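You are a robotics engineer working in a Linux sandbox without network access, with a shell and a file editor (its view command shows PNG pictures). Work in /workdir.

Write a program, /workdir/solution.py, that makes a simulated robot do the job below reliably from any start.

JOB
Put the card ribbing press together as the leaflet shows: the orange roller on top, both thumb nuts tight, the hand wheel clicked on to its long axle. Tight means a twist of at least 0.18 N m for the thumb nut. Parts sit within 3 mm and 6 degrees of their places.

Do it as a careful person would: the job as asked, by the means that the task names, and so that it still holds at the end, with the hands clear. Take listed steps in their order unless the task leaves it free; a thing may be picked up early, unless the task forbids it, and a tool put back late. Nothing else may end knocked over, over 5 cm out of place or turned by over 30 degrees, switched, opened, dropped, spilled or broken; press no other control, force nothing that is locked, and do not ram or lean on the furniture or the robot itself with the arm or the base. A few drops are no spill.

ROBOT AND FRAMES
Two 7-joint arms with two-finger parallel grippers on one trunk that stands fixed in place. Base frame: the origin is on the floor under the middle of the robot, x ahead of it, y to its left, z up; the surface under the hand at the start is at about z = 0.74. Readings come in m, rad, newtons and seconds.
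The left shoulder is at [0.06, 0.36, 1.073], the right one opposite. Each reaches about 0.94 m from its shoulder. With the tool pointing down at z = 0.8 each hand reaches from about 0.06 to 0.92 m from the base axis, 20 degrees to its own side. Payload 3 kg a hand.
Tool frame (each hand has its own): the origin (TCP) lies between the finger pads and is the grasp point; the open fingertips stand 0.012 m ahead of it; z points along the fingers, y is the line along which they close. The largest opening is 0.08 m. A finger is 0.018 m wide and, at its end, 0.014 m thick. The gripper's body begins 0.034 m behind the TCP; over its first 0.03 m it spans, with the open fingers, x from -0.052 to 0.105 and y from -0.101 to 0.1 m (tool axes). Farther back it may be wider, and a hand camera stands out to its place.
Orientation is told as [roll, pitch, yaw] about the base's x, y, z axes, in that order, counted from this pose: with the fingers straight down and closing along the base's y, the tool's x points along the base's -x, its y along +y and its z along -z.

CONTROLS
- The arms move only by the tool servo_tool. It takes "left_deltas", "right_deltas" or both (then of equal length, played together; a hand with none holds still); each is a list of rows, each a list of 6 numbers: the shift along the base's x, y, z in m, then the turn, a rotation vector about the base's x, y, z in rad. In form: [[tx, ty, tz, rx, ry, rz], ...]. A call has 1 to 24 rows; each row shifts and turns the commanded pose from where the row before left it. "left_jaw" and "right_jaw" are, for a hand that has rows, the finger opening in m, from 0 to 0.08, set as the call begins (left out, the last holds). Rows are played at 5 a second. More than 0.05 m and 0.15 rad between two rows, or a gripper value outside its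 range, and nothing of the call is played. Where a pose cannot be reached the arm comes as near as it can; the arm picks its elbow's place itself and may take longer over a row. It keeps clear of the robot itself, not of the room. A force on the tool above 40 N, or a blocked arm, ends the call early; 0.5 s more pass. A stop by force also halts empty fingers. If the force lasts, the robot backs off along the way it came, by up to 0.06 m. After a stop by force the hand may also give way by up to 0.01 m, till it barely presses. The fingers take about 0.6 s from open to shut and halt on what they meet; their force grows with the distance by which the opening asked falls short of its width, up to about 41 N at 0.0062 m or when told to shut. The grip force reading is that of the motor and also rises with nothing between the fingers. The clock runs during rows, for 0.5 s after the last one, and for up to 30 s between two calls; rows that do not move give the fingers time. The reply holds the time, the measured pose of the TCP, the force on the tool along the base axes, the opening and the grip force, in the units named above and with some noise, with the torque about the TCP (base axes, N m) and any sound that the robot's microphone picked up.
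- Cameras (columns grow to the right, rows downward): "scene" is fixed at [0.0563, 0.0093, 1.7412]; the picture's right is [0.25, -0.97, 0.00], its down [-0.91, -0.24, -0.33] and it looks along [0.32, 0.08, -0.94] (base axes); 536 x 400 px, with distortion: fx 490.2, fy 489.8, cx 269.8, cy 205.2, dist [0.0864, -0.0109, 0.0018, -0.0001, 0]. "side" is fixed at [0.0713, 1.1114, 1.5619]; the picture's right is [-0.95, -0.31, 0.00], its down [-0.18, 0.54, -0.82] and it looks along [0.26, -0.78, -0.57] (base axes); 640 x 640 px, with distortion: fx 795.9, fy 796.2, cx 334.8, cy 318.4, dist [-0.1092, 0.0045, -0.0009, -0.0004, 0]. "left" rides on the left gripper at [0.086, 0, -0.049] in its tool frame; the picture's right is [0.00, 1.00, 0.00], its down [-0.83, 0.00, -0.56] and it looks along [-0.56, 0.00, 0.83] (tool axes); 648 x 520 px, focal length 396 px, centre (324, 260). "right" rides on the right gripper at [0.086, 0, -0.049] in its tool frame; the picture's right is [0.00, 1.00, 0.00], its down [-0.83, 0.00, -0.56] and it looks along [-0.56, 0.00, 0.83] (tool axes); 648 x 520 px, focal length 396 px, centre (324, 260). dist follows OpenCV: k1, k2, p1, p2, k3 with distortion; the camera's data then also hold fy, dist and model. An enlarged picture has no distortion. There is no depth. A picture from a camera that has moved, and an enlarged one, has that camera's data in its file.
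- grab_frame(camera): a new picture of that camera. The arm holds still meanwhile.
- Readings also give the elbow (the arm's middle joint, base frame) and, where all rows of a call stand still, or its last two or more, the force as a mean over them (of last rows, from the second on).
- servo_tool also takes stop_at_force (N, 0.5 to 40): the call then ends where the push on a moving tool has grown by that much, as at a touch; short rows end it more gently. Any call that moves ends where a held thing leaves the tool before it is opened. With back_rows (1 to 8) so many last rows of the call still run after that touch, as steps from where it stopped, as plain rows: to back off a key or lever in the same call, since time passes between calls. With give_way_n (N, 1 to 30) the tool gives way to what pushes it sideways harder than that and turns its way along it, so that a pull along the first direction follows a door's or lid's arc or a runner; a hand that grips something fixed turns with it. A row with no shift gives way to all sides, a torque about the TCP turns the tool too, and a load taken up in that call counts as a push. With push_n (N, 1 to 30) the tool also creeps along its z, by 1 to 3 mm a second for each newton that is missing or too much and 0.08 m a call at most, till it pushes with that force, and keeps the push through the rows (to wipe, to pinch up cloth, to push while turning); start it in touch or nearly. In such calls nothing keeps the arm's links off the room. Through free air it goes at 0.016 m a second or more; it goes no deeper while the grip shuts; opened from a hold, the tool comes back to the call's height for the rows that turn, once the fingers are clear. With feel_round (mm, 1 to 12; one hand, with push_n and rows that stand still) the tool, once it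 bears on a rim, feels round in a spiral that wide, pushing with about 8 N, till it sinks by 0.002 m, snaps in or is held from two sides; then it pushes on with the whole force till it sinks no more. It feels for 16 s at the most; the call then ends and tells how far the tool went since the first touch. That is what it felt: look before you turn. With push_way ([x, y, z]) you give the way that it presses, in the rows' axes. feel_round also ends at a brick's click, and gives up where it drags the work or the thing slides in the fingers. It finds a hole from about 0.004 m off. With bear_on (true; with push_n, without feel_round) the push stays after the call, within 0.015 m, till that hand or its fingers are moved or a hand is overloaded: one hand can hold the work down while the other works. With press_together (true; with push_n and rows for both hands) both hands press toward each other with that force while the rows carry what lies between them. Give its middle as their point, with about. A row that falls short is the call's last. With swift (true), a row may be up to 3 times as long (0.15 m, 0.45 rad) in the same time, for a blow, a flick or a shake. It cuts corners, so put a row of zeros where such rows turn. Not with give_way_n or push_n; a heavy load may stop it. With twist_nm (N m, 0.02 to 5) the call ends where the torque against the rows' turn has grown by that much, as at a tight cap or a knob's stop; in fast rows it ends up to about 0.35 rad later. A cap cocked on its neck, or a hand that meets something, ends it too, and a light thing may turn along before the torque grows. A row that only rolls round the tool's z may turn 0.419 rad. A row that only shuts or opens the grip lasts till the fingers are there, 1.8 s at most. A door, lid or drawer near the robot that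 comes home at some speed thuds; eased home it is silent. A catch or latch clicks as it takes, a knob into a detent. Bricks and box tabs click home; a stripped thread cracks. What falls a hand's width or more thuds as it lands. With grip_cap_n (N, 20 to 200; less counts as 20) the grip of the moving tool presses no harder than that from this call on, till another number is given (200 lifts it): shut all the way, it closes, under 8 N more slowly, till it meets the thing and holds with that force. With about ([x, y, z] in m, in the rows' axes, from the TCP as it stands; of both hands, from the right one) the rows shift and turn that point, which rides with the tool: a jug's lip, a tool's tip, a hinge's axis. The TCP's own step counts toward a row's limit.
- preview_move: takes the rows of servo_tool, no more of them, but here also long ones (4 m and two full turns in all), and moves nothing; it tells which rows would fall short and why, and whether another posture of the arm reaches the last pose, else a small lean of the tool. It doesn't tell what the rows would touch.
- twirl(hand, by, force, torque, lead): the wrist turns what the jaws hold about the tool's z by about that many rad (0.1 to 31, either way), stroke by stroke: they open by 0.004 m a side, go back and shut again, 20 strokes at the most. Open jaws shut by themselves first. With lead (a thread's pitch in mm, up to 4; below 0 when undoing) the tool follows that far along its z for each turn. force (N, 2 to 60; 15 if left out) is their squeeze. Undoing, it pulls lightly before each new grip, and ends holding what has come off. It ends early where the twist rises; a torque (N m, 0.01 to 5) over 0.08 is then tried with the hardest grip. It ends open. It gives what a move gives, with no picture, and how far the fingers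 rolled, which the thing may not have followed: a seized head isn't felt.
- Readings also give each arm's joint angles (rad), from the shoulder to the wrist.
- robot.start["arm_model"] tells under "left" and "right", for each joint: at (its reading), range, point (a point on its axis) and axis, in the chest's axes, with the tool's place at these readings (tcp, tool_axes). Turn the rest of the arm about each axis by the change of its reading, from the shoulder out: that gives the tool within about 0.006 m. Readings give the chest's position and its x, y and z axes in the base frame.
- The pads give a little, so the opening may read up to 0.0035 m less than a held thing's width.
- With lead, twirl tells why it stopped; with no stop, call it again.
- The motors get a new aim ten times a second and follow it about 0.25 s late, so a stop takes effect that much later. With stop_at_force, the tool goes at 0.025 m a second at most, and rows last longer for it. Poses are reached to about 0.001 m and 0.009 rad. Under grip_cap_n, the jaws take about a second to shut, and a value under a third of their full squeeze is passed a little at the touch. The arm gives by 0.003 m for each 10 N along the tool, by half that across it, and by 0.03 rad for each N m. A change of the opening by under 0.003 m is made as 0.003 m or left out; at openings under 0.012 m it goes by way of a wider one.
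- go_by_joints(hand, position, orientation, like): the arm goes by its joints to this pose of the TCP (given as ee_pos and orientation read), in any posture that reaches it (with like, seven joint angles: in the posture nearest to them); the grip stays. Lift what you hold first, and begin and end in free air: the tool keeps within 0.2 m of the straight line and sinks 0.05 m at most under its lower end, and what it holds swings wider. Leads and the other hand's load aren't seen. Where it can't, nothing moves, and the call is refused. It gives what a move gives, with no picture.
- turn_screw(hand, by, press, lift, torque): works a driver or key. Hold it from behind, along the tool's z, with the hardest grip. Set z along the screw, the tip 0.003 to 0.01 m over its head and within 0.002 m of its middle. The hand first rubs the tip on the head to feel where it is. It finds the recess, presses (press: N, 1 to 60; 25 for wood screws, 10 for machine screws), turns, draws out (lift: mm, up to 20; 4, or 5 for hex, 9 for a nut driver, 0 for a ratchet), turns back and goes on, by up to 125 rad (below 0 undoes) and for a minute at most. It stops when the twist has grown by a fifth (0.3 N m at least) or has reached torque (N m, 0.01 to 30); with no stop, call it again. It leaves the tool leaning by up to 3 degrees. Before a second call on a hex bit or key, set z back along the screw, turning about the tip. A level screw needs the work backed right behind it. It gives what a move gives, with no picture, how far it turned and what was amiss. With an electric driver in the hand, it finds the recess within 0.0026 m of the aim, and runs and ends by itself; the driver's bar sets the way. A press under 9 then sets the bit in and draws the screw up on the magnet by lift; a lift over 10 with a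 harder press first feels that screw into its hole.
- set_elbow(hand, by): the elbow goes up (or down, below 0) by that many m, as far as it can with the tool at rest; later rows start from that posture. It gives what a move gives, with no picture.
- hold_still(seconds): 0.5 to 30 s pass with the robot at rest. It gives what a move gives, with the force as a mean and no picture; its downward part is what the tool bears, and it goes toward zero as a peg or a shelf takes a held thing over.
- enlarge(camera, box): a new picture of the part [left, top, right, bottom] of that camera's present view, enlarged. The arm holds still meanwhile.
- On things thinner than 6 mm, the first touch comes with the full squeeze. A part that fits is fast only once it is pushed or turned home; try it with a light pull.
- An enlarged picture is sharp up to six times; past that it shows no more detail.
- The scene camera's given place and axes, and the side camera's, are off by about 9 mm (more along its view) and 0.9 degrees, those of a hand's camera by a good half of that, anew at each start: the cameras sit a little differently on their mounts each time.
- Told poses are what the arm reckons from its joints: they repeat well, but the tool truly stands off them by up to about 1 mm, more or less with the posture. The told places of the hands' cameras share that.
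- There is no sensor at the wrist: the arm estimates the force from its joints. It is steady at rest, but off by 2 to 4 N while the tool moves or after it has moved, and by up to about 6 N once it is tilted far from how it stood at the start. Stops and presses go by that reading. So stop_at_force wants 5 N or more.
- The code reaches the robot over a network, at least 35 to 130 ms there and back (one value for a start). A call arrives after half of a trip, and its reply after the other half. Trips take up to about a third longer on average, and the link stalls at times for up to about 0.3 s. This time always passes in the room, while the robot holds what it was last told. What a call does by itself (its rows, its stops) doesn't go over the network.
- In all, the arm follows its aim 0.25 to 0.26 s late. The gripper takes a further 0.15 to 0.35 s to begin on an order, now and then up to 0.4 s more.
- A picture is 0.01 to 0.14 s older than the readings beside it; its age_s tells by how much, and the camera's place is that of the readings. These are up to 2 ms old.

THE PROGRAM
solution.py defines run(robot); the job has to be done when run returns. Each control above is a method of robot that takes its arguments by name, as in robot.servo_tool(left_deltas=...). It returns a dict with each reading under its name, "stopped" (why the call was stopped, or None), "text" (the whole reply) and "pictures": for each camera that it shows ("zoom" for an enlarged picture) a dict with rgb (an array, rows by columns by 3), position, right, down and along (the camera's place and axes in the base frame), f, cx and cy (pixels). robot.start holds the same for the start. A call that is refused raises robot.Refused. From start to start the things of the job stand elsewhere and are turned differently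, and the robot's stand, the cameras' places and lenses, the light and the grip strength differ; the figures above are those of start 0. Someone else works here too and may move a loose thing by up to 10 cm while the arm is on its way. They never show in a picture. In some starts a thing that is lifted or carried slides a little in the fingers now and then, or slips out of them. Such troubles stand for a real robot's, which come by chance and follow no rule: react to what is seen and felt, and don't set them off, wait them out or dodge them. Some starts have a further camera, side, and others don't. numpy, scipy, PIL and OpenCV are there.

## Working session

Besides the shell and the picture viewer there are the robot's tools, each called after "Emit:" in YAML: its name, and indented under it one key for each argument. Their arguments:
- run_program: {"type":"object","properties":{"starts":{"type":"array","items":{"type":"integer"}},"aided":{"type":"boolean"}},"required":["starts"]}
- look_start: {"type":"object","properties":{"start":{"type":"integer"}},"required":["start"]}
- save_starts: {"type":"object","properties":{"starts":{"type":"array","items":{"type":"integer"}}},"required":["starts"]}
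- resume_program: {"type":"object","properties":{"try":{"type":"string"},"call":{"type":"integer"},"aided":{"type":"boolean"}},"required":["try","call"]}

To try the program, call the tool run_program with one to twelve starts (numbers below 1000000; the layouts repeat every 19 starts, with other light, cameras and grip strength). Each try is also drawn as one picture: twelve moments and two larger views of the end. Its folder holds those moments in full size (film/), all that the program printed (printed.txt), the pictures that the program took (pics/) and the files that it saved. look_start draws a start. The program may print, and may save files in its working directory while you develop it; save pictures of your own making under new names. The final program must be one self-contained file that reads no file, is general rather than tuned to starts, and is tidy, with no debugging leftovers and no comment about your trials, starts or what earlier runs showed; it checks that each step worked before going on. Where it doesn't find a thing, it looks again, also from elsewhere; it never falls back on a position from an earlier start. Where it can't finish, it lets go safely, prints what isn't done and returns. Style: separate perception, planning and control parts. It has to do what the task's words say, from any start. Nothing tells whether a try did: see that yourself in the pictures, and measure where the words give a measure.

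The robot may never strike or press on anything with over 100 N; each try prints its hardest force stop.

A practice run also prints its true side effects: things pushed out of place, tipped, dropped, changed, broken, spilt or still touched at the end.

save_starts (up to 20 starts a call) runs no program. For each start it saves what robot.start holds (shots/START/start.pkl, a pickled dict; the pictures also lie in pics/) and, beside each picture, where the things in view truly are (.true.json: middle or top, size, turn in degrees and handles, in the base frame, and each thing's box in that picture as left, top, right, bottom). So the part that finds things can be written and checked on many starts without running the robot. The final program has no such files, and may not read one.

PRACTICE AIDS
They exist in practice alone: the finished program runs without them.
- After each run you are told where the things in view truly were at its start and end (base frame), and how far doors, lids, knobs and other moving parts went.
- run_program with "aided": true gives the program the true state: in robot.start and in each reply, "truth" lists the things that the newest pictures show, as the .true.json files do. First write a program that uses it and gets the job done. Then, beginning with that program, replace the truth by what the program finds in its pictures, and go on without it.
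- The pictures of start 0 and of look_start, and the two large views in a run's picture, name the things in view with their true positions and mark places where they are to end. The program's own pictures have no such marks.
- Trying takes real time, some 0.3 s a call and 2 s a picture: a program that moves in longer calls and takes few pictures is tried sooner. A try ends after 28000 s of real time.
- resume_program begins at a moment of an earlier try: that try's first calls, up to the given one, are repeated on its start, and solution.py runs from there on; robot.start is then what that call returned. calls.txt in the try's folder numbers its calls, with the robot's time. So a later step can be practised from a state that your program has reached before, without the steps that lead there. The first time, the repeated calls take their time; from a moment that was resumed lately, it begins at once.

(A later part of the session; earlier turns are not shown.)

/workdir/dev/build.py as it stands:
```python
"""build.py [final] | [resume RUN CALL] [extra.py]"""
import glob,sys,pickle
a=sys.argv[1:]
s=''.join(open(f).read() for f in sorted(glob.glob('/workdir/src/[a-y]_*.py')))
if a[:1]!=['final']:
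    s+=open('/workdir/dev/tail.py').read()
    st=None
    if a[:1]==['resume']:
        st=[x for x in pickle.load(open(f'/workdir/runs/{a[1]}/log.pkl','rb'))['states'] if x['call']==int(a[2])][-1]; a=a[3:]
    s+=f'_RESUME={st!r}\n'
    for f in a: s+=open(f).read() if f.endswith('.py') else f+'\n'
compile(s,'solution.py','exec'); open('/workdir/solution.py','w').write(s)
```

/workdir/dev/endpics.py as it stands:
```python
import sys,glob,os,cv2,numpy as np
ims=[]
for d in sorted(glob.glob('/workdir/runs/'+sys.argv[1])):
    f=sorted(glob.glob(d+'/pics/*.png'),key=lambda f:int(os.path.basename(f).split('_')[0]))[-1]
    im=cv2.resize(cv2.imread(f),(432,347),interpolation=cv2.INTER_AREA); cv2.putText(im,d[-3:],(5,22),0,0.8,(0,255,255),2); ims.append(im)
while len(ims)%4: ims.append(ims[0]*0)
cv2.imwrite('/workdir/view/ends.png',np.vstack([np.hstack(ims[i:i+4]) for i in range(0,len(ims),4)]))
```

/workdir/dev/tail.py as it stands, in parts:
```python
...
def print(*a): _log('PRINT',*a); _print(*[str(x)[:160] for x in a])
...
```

```bash
cd /workdir; python dev/build.py final; python dev/lint.py; awk 'length>120' solution.py | wc -l; diff dev/solution_final_052.py solution.py; cp solution.py dev/solution_final_055.py
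```

```text
unused def run
look 2486 print(f"Setback: {setback}")
look 2542 print(f"Not finished. Still to be fitted: {', '.join(left)}" if left else "The press is assembled.")
0
1048,1051d1047
<     if kind is BLOCK:  # a slight error in the camera's place looks like a swing, so a plain sag is tried first
<         sagged = max((fit_from(raised(before, -sag * MM), 0.003) for sag in (0, 2, 4)), key=merit)
<         if sagged.match > 0.75:
<             return sagged
1053a1050,1054
>     if kind is BLOCK:  # a slight error in the camera's place looks like a slight swing, so a plain sag is preferred
>         sagged = max((fit_from(raised(before, -sag * MM), 0.003) for sag in (0, 2, 4)), key=merit)
>         slight = angle(best.pose, sagged.pose) < 4 * DEG and best.match > 0.72
>         if sagged.match > (0.6 if slight else 0.75):
>             return sagged
```

Emit:
run_program:
  starts: [231,232,233,234,235,236,237,238,239,240,241,242]

```text
start 231: the program ran to its end; ended at 970 s after 380 calls; force stops 0; side effects: none; picture: runs/055_start231/film.png
truly, at the start (base frame, m): press frame middle [0.636, 0.051, 0.802], turned 73.0 degrees; bearing block middle [0.454, 0.126, 0.763], turned 48.0 degrees; bearing block middle [0.833, 0.344, 0.755], turned -26.0 degrees; bearing block middle [0.446, 0.261, 0.763], turned 17.0 degrees; bearing block middle [0.73, 0.246, 0.763], turned 170.0 degrees; ribbed roller middle [0.52, 0.27, 0.765], turned -3.0 degrees; ribbed roller middle [0.52, -0.279, 0.765], turned 4.0 degrees; feed platform middle [0.675, 0.421, 0.777], turned 81.0 degrees; feed platform middle [0.636, -0.412, 0.777], turned -178.0 degrees; top plate middle [0.485, 0.0, 0.756], turned -90.0 degrees; thumb nut middle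 [0.423, -0.037, 0.755], turned -97.0 degrees; thumb nut middle [0.645, -0.231, 0.755], turned -158.0 degrees; hand wheel middle [0.605, -0.33, 0.776], turned -91.0 degrees; black project board middle [0.575, 0.0, 0.751], turned -90.0 degrees
truly, at the end (base frame, m): press frame middle [0.636, 0.051, 0.802], turned 73.0 degrees; bearing block middle [0.614, -0.021, 0.817], turned -107.0 degrees; bearing block middle [0.659, 0.123, 0.787], turned -107.0 degrees; bearing block middle [0.614, -0.02, 0.787], turned -107.0 degrees; bearing block middle [0.658, 0.123, 0.817], turned -107.0 degrees; ribbed roller middle [0.636, 0.051, 0.792], turned -17.0 degrees; ribbed roller middle [0.634, 0.043, 0.822], turned -17.0 degrees; feed platform middle [0.681, 0.037, 0.791], turned 72.0 degrees; feed platform middle [0.591, 0.065, 0.791], turned -108.0 degrees; top plate middle [0.636, 0.052, 0.84], turned -107.0 degrees; thumb nut middle [0.639, 0.129, 0.855], turned -105.0 degrees; thumb nut middle [0.633, -0.026, 0.855], turned -167.0 degrees; hand wheel middle [0.606, -0.047, 0.822], turned 163.0 degrees
The press is assembled.

start 232: the program ran to its end; ended at 1190 s after 530 calls; force stops 0; side effects: none; picture: runs/055_start232/film.png
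truly, at the start (base frame, m): press frame middle [0.598, -0.054, 0.802], turned 87.0 degrees; bearing block middle [0.716, 0.367, 0.763], turned 15.0 degrees; bearing block middle [0.557, 0.145, 0.763], turned 159.0 degrees; bearing block middle [0.553, 0.346, 0.763], turned 168.0 degrees; bearing block middle [0.648, 0.335, 0.763], turned -173.0 degrees; ribbed roller middle [0.507, 0.276, 0.765], turned 2.0 degrees; ribbed roller middle [0.519, -0.273, 0.765], turned 7.0 degrees; feed platform middle [0.679, 0.215, 0.777], turned 74.0 degrees; feed platform middle [0.755, -0.354, 0.776], turned -39.0 degrees; top plate middle [0.461, 0.057, 0.756], turned 88.0 degrees; thumb nut middle [0.462, 0.206, 0.755], turned -123.0 degrees; thumb nut middle [0.432, -0.251, 0.755], turned -113.0 degrees; hand wheel middle [0.605, -0.322, 0.776], turned -91.0 degrees; black project board middle [0.568, 0.007, 0.751], turned -89.0 degrees; ribbing press leaflet middle [0.906, 0.051, 0.873], turned -89.0 degrees
truly, at the end (base frame, m): press frame middle [0.598, -0.054, 0.802], turned 87.0 degrees; bearing block middle [0.601, 0.021, 0.787], turned 88.0 degrees; bearing block middle [0.594, -0.129, 0.787], turned 87.0 degrees; bearing block middle [0.595, -0.13, 0.817], turned 87.0 degrees; bearing block middle [0.601, 0.021, 0.817], turned -93.0 degrees; ribbed roller middle [0.598, -0.055, 0.792], turned -3.0 degrees; ribbed roller middle [0.597, -0.063, 0.822], turned -3.0 degrees; feed platform middle [0.644, -0.057, 0.791], turned 88.0 degrees; feed platform middle [0.551, -0.052, 0.791], turned -93.0 degrees; top plate middle [0.598, -0.055, 0.84], turned 87.0 degrees; thumb nut middle [0.614, -0.13, 0.855], turned -158.0 degrees; thumb nut middle [0.582, 0.021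, 0.855], turned -99.0 degrees; hand wheel middle [0.593, -0.158, 0.822], turned 177.0 degrees
Setback: the feed platform is not where it was
The press is assembled.

start 233: the program ran to its end; ended at 1315 s after 515 calls; force stops 0; side effects: none; picture: runs/055_start233/film.png
truly, at the start (base frame, m): press frame middle [0.556, 0.056, 0.802], turned -2.0 degrees; bearing block middle [0.394, 0.25, 0.763], turned 170.0 degrees; bearing block middle [0.571, 0.543, 0.76], turned -13.0 degrees; bearing block middle [0.442, 0.234, 0.763], turned 136.0 degrees; bearing block middle [0.275, 0.159, 0.753], turned 161.0 degrees; ribbed roller middle [0.42, 0.37, 0.765], turned 1.0 degrees; ribbed roller middle [0.42, -0.179, 0.765], turned 6.0 degrees; feed platform middle [0.345, 0.367, 0.777], turned -115.0 degrees; feed platform middle [0.519, -0.153, 0.777], turned -167.0 degrees; top plate middle [0.389, 0.052, 0.756], turned 86.0 degrees; thumb nut middle [0.502, 0.472, 0.755], turned -90.0 degrees; thumb nut middle [0.312, -0.103, 0.755], turned 179.0 degrees; hand wheel middle [0.505, -0.23, 0.776], turned -92.0 degrees; folded teal t-shirt middle [0.646, -0.482, 0.771], turned -89.0 degrees; ribbing press leaflet middle [0.792, 0.155, 0.873], turned -92.0 degrees; folded teal t-shirt middle [0.649, -0.478, 0.75], turned -91.0 degrees
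truly, at the end (base frame, m): press frame middle [0.556, 0.057, 0.802], turned -3.0 degrees; bearing block middle [0.481, 0.061, 0.817], turned 177.0 degrees; bearing block middle [0.481, 0.061, 0.787], turned 178.0 degrees; bearing block middle [0.631, 0.053, 0.787], turned -3.0 degrees; bearing block middle [0.631, 0.054, 0.817], turned 177.0 degrees; ribbed roller middle [0.555, 0.057, 0.792], turned -93.0 degrees; ribbed roller middle [0.546, 0.058, 0.822], turned 88.0 degrees; feed platform middle [0.558, 0.104, 0.791], turned -3.0 degrees; feed platform middle [0.554, 0.01, 0.791], turned 177.0 degrees; top plate middle [0.556, 0.057, 0.84], turned -3.0 degrees; thumb nut middle [0.48, 0.041, 0.855], turned -158.0 degrees; thumb nut middle [0.631, 0.073, 0.855], turned -179.0 degrees; hand wheel middle [0.452, 0.061, 0.822], turned 88.0 degrees
Setback: the bearing block is not where it was
Setback: the hand wheel is not where it was
The press is assembled.

start 234: the program ran to its end; ended at 1121 s after 433 calls; force stops 0; side effects: none; picture: runs/055_start234/film.png
truly, at the start (base frame, m): press frame middle [0.642, 0.051, 0.802], turned -111.0 degrees; bearing block middle [0.455, 0.229, 0.763], turned 115.0 degrees; bearing block middle [0.459, 0.424, 0.763], turned 31.0 degrees; bearing block middle [0.448, 0.115, 0.763], turned -70.0 degrees; bearing block middle [0.642, 0.564, 0.753], turned 42.0 degrees; ribbed roller middle [0.513, 0.375, 0.765], turned 1.0 degrees; ribbed roller middle [0.506, -0.174, 0.765], turned 7.0 degrees; feed platform middle [0.704, 0.443, 0.777], turned -57.0 degrees; feed platform middle [0.426, -0.226, 0.777], turned -86.0 degrees; top plate middle [0.425, -0.037, 0.756], turned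 105.0 degrees; thumb nut middle [0.592, 0.398, 0.755], turned -53.0 degrees; thumb nut middle [0.663, -0.229, 0.755], turned -97.0 degrees; hand wheel middle [0.59, -0.226, 0.776], turned -92.0 degrees; black project board middle [0.564, 0.104, 0.751], turned -91.0 degrees; folded teal t-shirt middle [0.745, -0.482, 0.771], turned -89.0 degrees; folded teal t-shirt middle [0.748, -0.478, 0.75], turned -91.0 degrees
truly, at the end (base frame, m): press frame middle [0.642, 0.051, 0.802], turned -111.0 degrees; bearing block middle [0.616, -0.019, 0.787], turned 70.0 degrees; bearing block middle [0.668, 0.122, 0.817], turned 69.0 degrees; bearing block middle [0.668, 0.122, 0.787], turned -110.0 degrees; bearing block middle [0.615, -0.019, 0.817], turned 69.0 degrees; ribbed roller middle [0.642, 0.052, 0.792], turned -20.0 degrees; ribbed roller middle [0.639, 0.043, 0.822], turned 160.0 degrees; feed platform middle [0.686, 0.036, 0.791], turned -111.0 degrees; feed platform middle [0.598, 0.068, 0.791], turned -110.0 degrees; top plate middle [0.642, 0.051, 0.84], turned 70.0 degrees; thumb nut middle [0.634, -0.026, 0.855], turned -104.0 degrees; thumb nut middle [0.65, 0.128, 0.855], turned -88.0 degrees; hand wheel middle [0.606, -0.046, 0.822], turned 159.0 degrees
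The press is assembled.

start 235: the program ran to its end; ended at 1056 s after 454 calls; force stops 0; side effects: none; picture: runs/055_start235/film.png
truly, at the start (base frame, m): press frame middle [0.729, -0.084, 0.802], turned -97.0 degrees; bearing block middle [0.608, 0.145, 0.763], turned 135.0 degrees; bearing block middle [0.518, 0.327, 0.763], turned 19.0 degrees; bearing block middle [0.713, 0.13, 0.763], turned 157.0 degrees; bearing block middle [0.532, 0.132, 0.763], turned -179.0 degrees; ribbed roller middle [0.574, 0.282, 0.765], turned 3.0 degrees; ribbed roller middle [0.575, -0.267, 0.765], turned 9.0 degrees; feed platform middle [0.766, 0.378, 0.777], turned -121.0 degrees; feed platform middle [0.756, -0.265, 0.777], turned 113.0 degrees; top plate middle [0.49, -0.226, 0.756], turned -69.0 degrees; thumb nut middle [0.642, 0.301, 0.755], turned 116.0 degrees; thumb nut middle [0.657, -0.384, 0.755], turned -21.0 degrees; hand wheel middle [0.66, -0.318, 0.776], turned -91.0 degrees; black project board middle [0.629, 0.012, 0.751], turned -90.0 degrees; ribbing press leaflet middle [0.967, -0.027, 0.873], turned -79.0 degrees
truly, at the end (base frame, m): press frame middle [0.729, -0.084, 0.802], turned -97.0 degrees; bearing block middle [0.721, -0.158, 0.787], turned 83.0 degrees; bearing block middle [0.721, -0.159, 0.817], turned -97.0 degrees; bearing block middle [0.738, -0.009, 0.817], turned 84.0 degrees; bearing block middle [0.738, -0.01, 0.787], turned 83.0 degrees; ribbed roller middle [0.73, -0.084, 0.792], turned -7.0 degrees; ribbed roller middle [0.728, -0.092, 0.822], turned -6.0 degrees; feed platform middle [0.682, -0.078, 0.791], turned 83.0 degrees; feed platform middle [0.776, -0.09, 0.791], turned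 83.0 degrees; top plate middle [0.73, -0.084, 0.84], turned 83.0 degrees; thumb nut middle [0.719, -0.007, 0.855], turned 79.0 degrees; thumb nut middle [0.74, -0.161, 0.855], turned 40.0 degrees; hand wheel middle [0.718, -0.186, 0.822], turned -6.0 degrees
Setback: stopped in row 8 (left hand): the held thing left the tool
Setback: the thumb nut is not where it was
The press is assembled.

start 236: the program ran to its end; ended at 1011 s after 418 calls; force stops 0; side effects: none; picture: runs/055_start236/film.png
truly, at the start (base frame, m): press frame middle [0.702, -0.114, 0.802], turned -101.0 degrees; bearing block middle [0.756, 0.13, 0.763], turned -140.0 degrees; bearing block middle [0.496, 0.198, 0.763], turned 12.0 degrees; bearing block middle [0.471, -0.024, 0.763], turned -138.0 degrees; bearing block middle [0.498, 0.049, 0.763], turned -103.0 degrees; ribbed roller middle [0.57, 0.22, 0.765], turned 2.0 degrees; ribbed roller middle [0.57, -0.329, 0.765], turned 8.0 degrees; feed platform middle [0.741, 0.323, 0.777], turned -155.0 degrees; feed platform middle [0.741, -0.311, 0.777], turned 159.0 degrees; top plate middle [0.513, -0.123, 0.753], turned -178.0 degrees; thumb nut middle [0.446, -0.196, 0.749], turned -109.0 degrees; thumb nut middle [0.635, -0.296, 0.755], turned 94.0 degrees; hand wheel middle [0.655, -0.38, 0.776], turned -92.0 degrees; black project board middle [0.625, -0.05, 0.751], turned -90.0 degrees
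truly, at the end (base frame, m): press frame middle [0.702, -0.113, 0.802], turned -101.0 degrees; bearing block middle [0.716, -0.039, 0.817], turned -101.0 degrees; bearing block middle [0.687, -0.187, 0.787], turned -100.0 degrees; bearing block middle [0.716, -0.039, 0.787], turned -101.0 degrees; bearing block middle [0.688, -0.186, 0.817], turned -101.0 degrees; ribbed roller middle [0.702, -0.113, 0.792], turned -11.0 degrees; ribbed roller middle [0.7, -0.121, 0.822], turned 169.0 degrees; feed platform middle [0.656, -0.104, 0.791], turned -101.0 degrees; feed platform middle [0.748, -0.122, 0.791], turned 79.0 degrees; top plate middle [0.703, -0.114, 0.84], turned -101.0 degrees; thumb nut middle [0.697, -0.036, 0.855], turned -114.0 degrees; thumb nut middle [0.707, -0.191, 0.855], turned 31.0 degrees; hand wheel middle [0.682, -0.214, 0.822], turned 169.0 degrees
Setback: the feed platform is not where it was
The press is assembled.

start 237: the program ran to its end; ended at 1267 s after 490 calls; force stops 0; side effects: none; picture: runs/055_start237/film.png
truly, at the start (base frame, m): press frame middle [0.537, 0.156, 0.802], turned -89.0 degrees; bearing block middle [0.48, 0.497, 0.763], turned 31.0 degrees; bearing block middle [0.477, 0.444, 0.763], turned -150.0 degrees; bearing block middle [0.341, 0.24, 0.763], turned -55.0 degrees; bearing block middle [0.354, 0.378, 0.763], turned -60.0 degrees; ribbed roller middle [0.419, 0.425, 0.765], turned -1.0 degrees; ribbed roller middle [0.425, -0.124, 0.765], turned 6.0 degrees; feed platform middle [0.633, 0.456, 0.777], turned -61.0 degrees; feed platform middle [0.508, -0.019, 0.777], turned -88.0 degrees; top plate middle [0.391, 0.09, 0.756], turned 105.0 degrees; thumb nut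 middle [0.54, 0.311, 0.755], turned 58.0 degrees; thumb nut middle [0.33, -0.062, 0.755], turned -138.0 degrees; hand wheel middle [0.51, -0.174, 0.776], turned -93.0 degrees; folded teal t-shirt middle [0.646, -0.432, 0.771], turned -89.0 degrees; folded teal t-shirt middle [0.648, -0.428, 0.75], turned -91.0 degrees; black project board middle [0.477, 0.156, 0.751], turned -89.0 degrees
truly, at the end (base frame, m): press frame middle [0.536, 0.156, 0.802], turned -89.0 degrees; bearing block middle [0.535, 0.231, 0.787], turned 91.0 degrees; bearing block middle [0.534, 0.232, 0.817], turned -89.0 degrees; bearing block middle [0.538, 0.082, 0.787], turned -89.0 degrees; bearing block middle [0.538, 0.081, 0.817], turned -89.0 degrees; ribbed roller middle [0.537, 0.157, 0.792], turned -179.0 degrees; ribbed roller middle [0.536, 0.147, 0.822], turned -179.0 degrees; feed platform middle [0.583, 0.158, 0.791], turned -89.0 degrees; feed platform middle [0.49, 0.155, 0.791], turned -89.0 degrees; top plate middle [0.537, 0.156, 0.84], turned 91.0 degrees; thumb nut middle [0.557, 0.082, 0.855], turned 106.0 degrees; thumb nut middle [0.515, 0.231, 0.855], turned -132.0 degrees; hand wheel middle [0.538, 0.053, 0.822], turned 2.0 degrees
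Setback: the bearing block is not where it was
Setback: stopped in row 5 (left hand): the held thing left the tool
Setback: stopped in row 10 (left hand): the held thing left the tool
The press is assembled.

start 238: the program ran to its end; ended at 1033 s after 453 calls; force stops 0; side effects: none; picture: runs/055_start238/film.png
truly, at the start (base frame, m): press frame middle [0.507, 0.114, 0.802], turned 74.0 degrees; bearing block middle [0.24, 0.154, 0.758], turned 161.0 degrees; bearing block middle [0.485, 0.304, 0.763], turned -30.0 degrees; bearing block middle [0.583, 0.252, 0.763], turned 179.0 degrees; bearing block middle [0.324, 0.235, 0.763], turned -130.0 degrees; ribbed roller middle [0.37, 0.37, 0.765], turned -1.0 degrees; ribbed roller middle [0.37, -0.179, 0.765], turned 3.0 degrees; feed platform middle [0.487, 0.477, 0.777], turned 68.0 degrees; feed platform middle [0.289, -0.124, 0.777], turned 55.0 degrees; top plate middle [0.335, 0.1, 0.756], turned -90.0 degrees; thumb nut middle [0.571, 0.444, 0.755], turned -68.0 degrees; thumb nut middle [0.248, 0.015, 0.751], turned 116.0 degrees; hand wheel middle [0.455, -0.23, 0.776], turned -90.0 degrees; ribbing press leaflet middle [0.758, 0.098, 0.873], turned -101.0 degrees; black project board middle [0.425, 0.1, 0.751], turned -90.0 degrees; folded teal t-shirt middle [0.596, -0.482, 0.771], turned -89.0 degrees
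truly, at the end (base frame, m): press frame middle [0.507, 0.114, 0.802], turned 74.0 degrees; bearing block middle [0.487, 0.042, 0.817], turned -106.0 degrees; bearing block middle [0.528, 0.187, 0.817], turned -106.0 degrees; bearing block middle [0.527, 0.187, 0.787], turned -105.0 degrees; bearing block middle [0.487, 0.042, 0.787], turned 75.0 degrees; ribbed roller middle [0.507, 0.114, 0.792], turned -16.0 degrees; ribbed roller middle [0.505, 0.106, 0.822], turned 164.0 degrees; feed platform middle [0.462, 0.127, 0.791], turned 74.0 degrees; feed platform middle [0.552, 0.102, 0.791], turned 74.0 degrees; top plate middle [0.507, 0.115, 0.84], turned -105.0 degrees; thumb nut middle [0.505, 0.037, 0.855], turned -139.0 degrees; thumb nut middle [0.509, 0.192, 0.855], turned 98.0 degrees; hand wheel middle [0.478, 0.015, 0.822], turned 163.0 degrees
Setback: stopped in row 5 (left hand): the held thing left the tool
Setback: stopped in row 20 (right hand): the held thing left the tool
The press is assembled.

start 239: the program ran to its end; ended at 987 s after 403 calls; force stops 0; side effects: none; picture: runs/055_start239/film.png
truly, at the start (base frame, m): press frame middle [0.496, 0.057, 0.802], turned -170.0 degrees; bearing block middle [0.518, 0.426, 0.763], turned 73.0 degrees; bearing block middle [0.308, 0.345, 0.763], turned -29.0 degrees; bearing block middle [0.35, 0.246, 0.763], turned 127.0 degrees; bearing block middle [0.51, 0.293, 0.763], turned -36.0 degrees; ribbed roller middle [0.37, 0.37, 0.765], turned 0.0 degrees; ribbed roller middle [0.37, -0.179, 0.765], turned 7.0 degrees; feed platform middle [0.476, 0.497, 0.777], turned -168.0 degrees; feed platform middle [0.566, -0.216, 0.777], turned -54.0 degrees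; top plate middle [0.288, 0.065, 0.756], turned 95.0 degrees; thumb nut middle [0.262, 0.253, 0.755], turned 47.0 degrees; thumb nut middle [0.584, 0.181, 0.755], turned -95.0 degrees; hand wheel middle [0.455, -0.23, 0.776], turned -92.0 degrees; ribbing press leaflet middle [0.75, 0.164, 0.873], turned -91.0 degrees; black project board middle [0.425, 0.1, 0.751], turned -90.0 degrees; folded teal t-shirt middle [0.595, -0.482, 0.771], turned -89.0 degrees
truly, at the end (base frame, m): press frame middle [0.496, 0.057, 0.802], turned -170.0 degrees; bearing block middle [0.57, 0.07, 0.787], turned 11.0 degrees; bearing block middle [0.571, 0.071, 0.817], turned -170.0 degrees; bearing block middle [0.422, 0.043, 0.787], turned -170.0 degrees; bearing block middle [0.422, 0.043, 0.817], turned -170.0 degrees; ribbed roller middle [0.496, 0.056, 0.792], turned -80.0 degrees; ribbed roller middle [0.487, 0.055, 0.822], turned -80.0 degrees; feed platform middle [0.504, 0.01, 0.791], turned 10.0 degrees; feed platform middle [0.488, 0.103, 0.791], turned 10.0 degrees; top plate middle [0.497, 0.057, 0.84], turned 11.0 degrees; thumb nut middle [0.567, 0.089, 0.855], turned 73.0 degrees; thumb nut middle [0.426, 0.024, 0.855], turned -86.0 degrees; hand wheel middle [0.394, 0.038, 0.822], turned -74.0 degrees
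The press is assembled.

start 240: the program ran to its end; ended at 1082 s after 462 calls; force stops 0; side effects: none; picture: runs/055_start240/film.png
truly, at the start (base frame, m): press frame middle [0.595, -0.219, 0.802], turned -89.0 degrees; bearing block middle [0.343, 0.102, 0.759], turned 88.0 degrees; bearing block middle [0.594, 0.192, 0.763], turned 70.0 degrees; bearing block middle [0.52, 0.335, 0.763], turned 27.0 degrees; bearing block middle [0.673, 0.305, 0.763], turned -124.0 degrees; ribbed roller middle [0.473, 0.24, 0.765], turned 4.0 degrees; ribbed roller middle [0.47, -0.309, 0.765], turned 9.0 degrees; feed platform middle [0.602, 0.122, 0.777], turned -9.0 degrees; feed platform middle [0.745, -0.38, 0.761], turned 111.0 degrees; top plate middle [0.42, -0.015, 0.756], turned 60.0 degrees; thumb nut middle [0.382, 0.148, 0.755], turned -15.0 degrees; thumb nut middle [0.379, -0.228, 0.755], turned 27.0 degrees; hand wheel middle [0.554, -0.361, 0.776], turned -92.0 degrees; black project board middle [0.526, -0.031, 0.751], turned -90.0 degrees; ribbing press leaflet middle [0.818, -0.063, 0.873], turned -89.0 degrees; folded teal t-shirt middle [0.696, -0.632, 0.771], turned -89.0 degrees
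truly, at the end (base frame, m): press frame middle [0.595, -0.218, 0.802], turned -89.0 degrees; bearing block middle [0.596, -0.294, 0.787], turned -89.0 degrees; bearing block middle [0.593, -0.143, 0.817], turned 92.0 degrees; bearing block middle [0.597, -0.293, 0.817], turned -89.0 degrees; bearing block middle [0.593, -0.143, 0.787], turned -88.0 degrees; ribbed roller middle [0.595, -0.218, 0.792], turned -179.0 degrees; ribbed roller middle [0.595, -0.227, 0.822], turned -179.0 degrees; feed platform middle [0.642, -0.217, 0.791], turned -88.0 degrees; feed platform middle [0.548, -0.22, 0.791], turned 91.0 degrees; top plate middle [0.595, -0.219, 0.84], turned 91.0 degrees; thumb nut middle [0.616, -0.293, 0.855], turned -31.0 degrees; thumb nut middle [0.574, -0.144, 0.855], turned 18.0 degrees; hand wheel middle [0.597, -0.321, 0.822], turned 2.0 degrees
Setback: the feed platform is not where it was
Setback: stopped in row 24 (right hand): the held thing left the tool
The press is assembled.

start 241: the program ran to its end; ended at 996 s after 421 calls; force stops 0; side effects: none; picture: runs/055_start241/film.png
truly, at the start (base frame, m): press frame middle [0.623, -0.023, 0.802], turned 8.0 degrees; bearing block middle [0.595, 0.103, 0.763], turned -118.0 degrees; bearing block middle [0.44, 0.272, 0.763], turned 104.0 degrees; bearing block middle [0.625, 0.292, 0.763], turned 167.0 degrees; bearing block middle [0.571, 0.376, 0.763], turned -57.0 degrees; ribbed roller middle [0.52, 0.32, 0.765], turned 2.0 degrees; ribbed roller middle [0.52, -0.229, 0.765], turned 9.0 degrees; feed platform middle [0.737, 0.342, 0.777], turned -102.0 degrees; feed platform middle [0.738, -0.247, 0.777], turned 107.0 degrees; top plate middle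 [0.416, -0.032, 0.756], turned 82.0 degrees; thumb nut middle [0.577, 0.425, 0.755], turned -4.0 degrees; thumb nut middle [0.715, 0.093, 0.755], turned 80.0 degrees; hand wheel middle [0.605, -0.28, 0.776], turned -92.0 degrees; black project board middle [0.575, 0.05, 0.751], turned -90.0 degrees; ribbing press leaflet middle [0.913, 0.07, 0.873], turned -84.0 degrees
truly, at the end (base frame, m): press frame middle [0.623, -0.023, 0.802], turned 7.0 degrees; bearing block middle [0.548, -0.033, 0.787], turned -173.0 degrees; bearing block middle [0.697, -0.013, 0.787], turned -173.0 degrees; bearing block middle [0.548, -0.033, 0.817], turned 8.0 degrees; bearing block middle [0.698, -0.013, 0.817], turned -173.0 degrees; ribbed roller middle [0.623, -0.023, 0.792], turned 97.0 degrees; ribbed roller middle [0.614, -0.024, 0.822], turned -83.0 degrees; feed platform middle [0.629, -0.069, 0.791], turned -173.0 degrees; feed platform middle [0.617, 0.023, 0.791], turned -173.0 degrees; top plate middle [0.622, -0.023, 0.84], turned -173.0 degrees; thumb nut middle [0.695, 0.006, 0.855], turned -51.0 degrees; thumb nut middle [0.551, -0.052, 0.855], turned 114.0 degrees; hand wheel middle [0.52, -0.036, 0.822], turned -83.0 degrees
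Setback: the thumb nut is not where it was
The press is assembled.

start 242: the program ran to its end; ended at 950 s after 385 calls; force stops 0; side effects: none; picture: runs/055_start242/film.png
truly, at the start (base frame, m): press frame middle [0.518, 0.029, 0.802], turned 12.0 degrees; bearing block middle [0.494, 0.374, 0.763], turned 157.0 degrees; bearing block middle [0.624, 0.258, 0.763], turned 154.0 degrees; bearing block middle [0.501, -0.104, 0.763], turned 121.0 degrees; bearing block middle [0.523, 0.145, 0.763], turned -91.0 degrees; ribbed roller middle [0.42, 0.27, 0.765], turned -2.0 degrees; ribbed roller middle [0.42, -0.279, 0.765], turned 5.0 degrees; feed platform middle [0.608, 0.356, 0.777], turned -153.0 degrees; feed platform middle [0.634, -0.291, 0.777], turned -52.0 degrees; top plate middle [0.336, -0.079, 0.756], turned 100.0 degrees; thumb nut middle [0.348, 0.066, 0.755], turned 147.0 degrees; thumb nut middle [0.591, -0.152, 0.755], turned -54.0 degrees; hand wheel middle [0.505, -0.33, 0.776], turned -92.0 degrees; black project board middle [0.475, 0.0, 0.751], turned -90.0 degrees; folded teal t-shirt middle [0.645, -0.582, 0.771], turned -89.0 degrees; folded teal t-shirt middle [0.648, -0.578, 0.75], turned -91.0 degrees
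truly, at the end (base frame, m): press frame middle [0.518, 0.029, 0.802], turned 11.0 degrees; bearing block middle [0.592, 0.044, 0.817], turned 11.0 degrees; bearing block middle [0.592, 0.044, 0.787], turned 11.0 degrees; bearing block middle [0.445, 0.014, 0.817], turned -169.0 degrees; bearing block middle [0.445, 0.014, 0.787], turned 11.0 degrees; ribbed roller middle [0.518, 0.03, 0.792], turned -79.0 degrees; ribbed roller middle [0.51, 0.028, 0.822], turned -78.0 degrees; feed platform middle [0.528, -0.017, 0.791], turned -169.0 degrees; feed platform middle [0.509, 0.076, 0.791], turned 11.0 degrees; top plate middle [0.518, 0.029, 0.84], turned -168.0 degrees; thumb nut middle [0.588, 0.063, 0.855], turned 146.0 degrees; thumb nut middle [0.449, -0.005, 0.855], turned -69.0 degrees; hand wheel middle [0.417, 0.009, 0.822], turned -78.0 degrees
The press is assembled.
```

```bash
cd /workdir; cmp solution.py dev/solution_final_055.py && cmp solution.py runs/055_start242/solution.py && echo same; python dev/endpics.py '055_*'; cat > dev/endchk.py <<'E'
import numpy as np
# frame x y yaw | blocks x4 | grey | orange | platforms x2 | plate | nuts x2 | wheel   (mm, from the reported end truth)
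D={231:'636 51 73 614 -21 659 123 614 -20 658 123 636 51 634 43 681 37 591 65 636 52 639 129 633 -26 606 -47',
232:'598 -54 87 601 21 594 -129 595 -130 601 21 598 -55 597 -63 644 -57 551 -52 598 -55 614 -130 582 21 593 -158',
233:'556 57 -3 481 61 481 61 631 53 631 54 555 57 546 58 558 104 554 10 556 57 480 41 631 73 452 61',
234:'642 51 -111 616 -19 668 122 668 122 615 -19 642 52 639 43 686 36 598 68 642 51 634 -26 650 128 606 -46',
235:'729 -84 -97 721 -158 721 -159 738 -9 738 -10 730 -84 728 -92 682 -78 776 -90 730 -84 719 -7 740 -161 718 -186',
236:'702 -113 -101 716 -39 687 -187 716 -39 688 -186 702 -113 700 -121 656 -104 748 -122 703 -114 697 -36 707 -191 682 -214',
237:'536 156 -89 535 231 534 232 538 82 538 81 537 157 536 147 583 158 490 155 537 156 557 82 515 231 538 53',
238:'507 114 74 487 42 528 187 527 187 487 42 507 114 505 106 462 127 552 102 507 115 505 37 509 192 478 15',
239:'496 57 -170 570 70 571 71 422 43 422 43 496 56 487 55 504 10 488 103 497 57 567 89 426 24 394 38',
240:'595 -218 -89 596 -294 593 -143 597 -293 593 -143 595 -218 595 -227 642 -217 548 -220 595 -219 616 -293 574 -144 597 -321',
241:'623 -23 7 548 -33 697 -13 548 -33 698 -13 623 -23 614 -24 629 -69 617 23 622 -23 695 6 551 -52 520 -36',
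242:'518 29 11 592 44 592 44 445 14 445 14 518 30 510 28 528 -17 509 76 518 29 588 63 449 -5 417 9'}
W=np.array([(75,0)]*4+[(0,0),(9,0),(0,46.5),(0,46.5),(0,0),(75,19.5),(75,19.5),(103,0)])
for k,s in D.items():
    v=np.array(s.split(),float); a=np.radians(v[2]); P=(v[3:].reshape(-1,2)-v[:2])@np.array([[np.cos(a),-np.sin(a)],[np.sin(a),np.cos(a)]])
    print(k,np.minimum(np.linalg.norm(P-W,axis=1),np.linalg.norm(P+W,axis=1)).max().round(1),'wheel on long end',P[5,0]*P[11,0]>0)
E
python dev/endchk.py; grep -c "left the tool" runs/055_*/printed.txt | tr '\n' ' '
```

```text
same
231 1.1 wheel on long end True
232 1.4 wheel on long end True
233 1.8 wheel on long end True
234 1.8 wheel on long end True
235 1.6 wheel on long end True
236 1.4 wheel on long end True
237 1.4 wheel on long end True
238 1.1 wheel on long end True
239 1.5 wheel on long end True
240 1.3 wheel on long end True
241 1.0 wheel on long end True
242 1.4 wheel on long end True
runs/055_start231/printed.txt:0 runs/055_start232/printed.txt:0 runs/055_start233/printed.txt:0 runs/055_start234/printed.txt:0 runs/055_start235/printed.txt:1 runs/055_start236/printed.txt:0 runs/055_start237/printed.txt:2 runs/055_start238/printed.txt:2 runs/055_start239/printed.txt:0 runs/055_start240/printed.txt:1 runs/055_start241/printed.txt:0 runs/055_start242/printed.txt:0 
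```

View /workdir/view/ends.png

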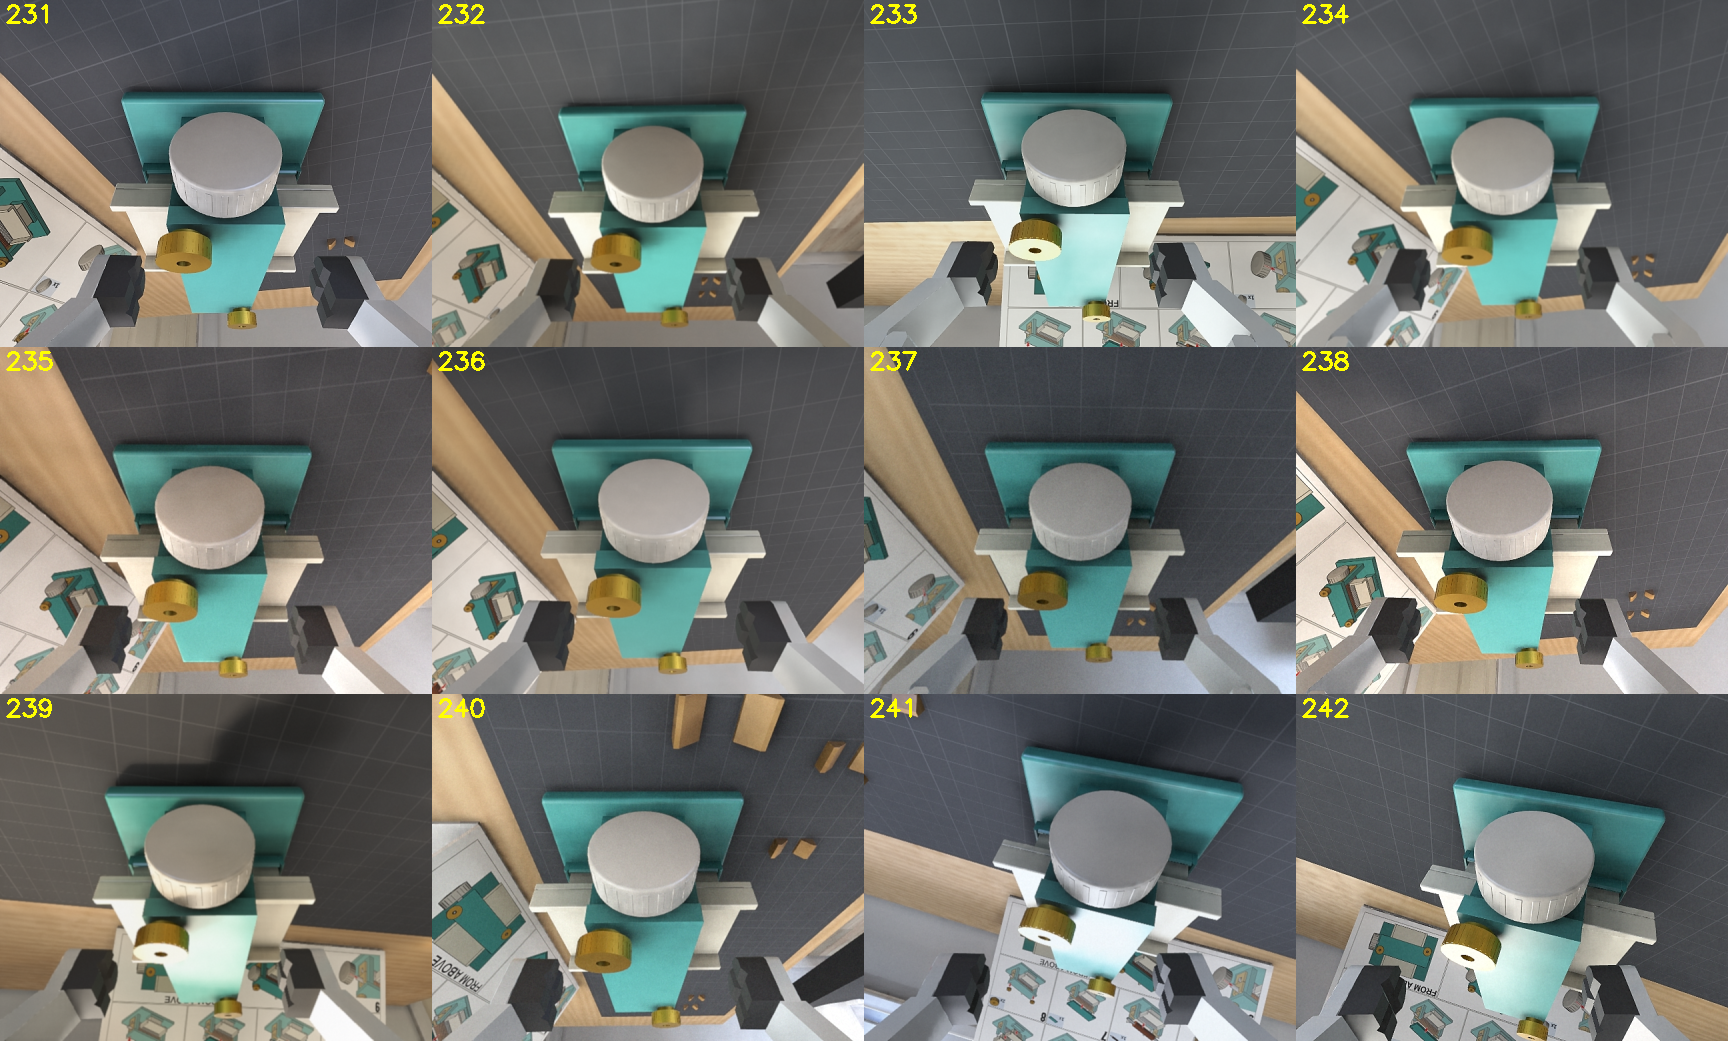

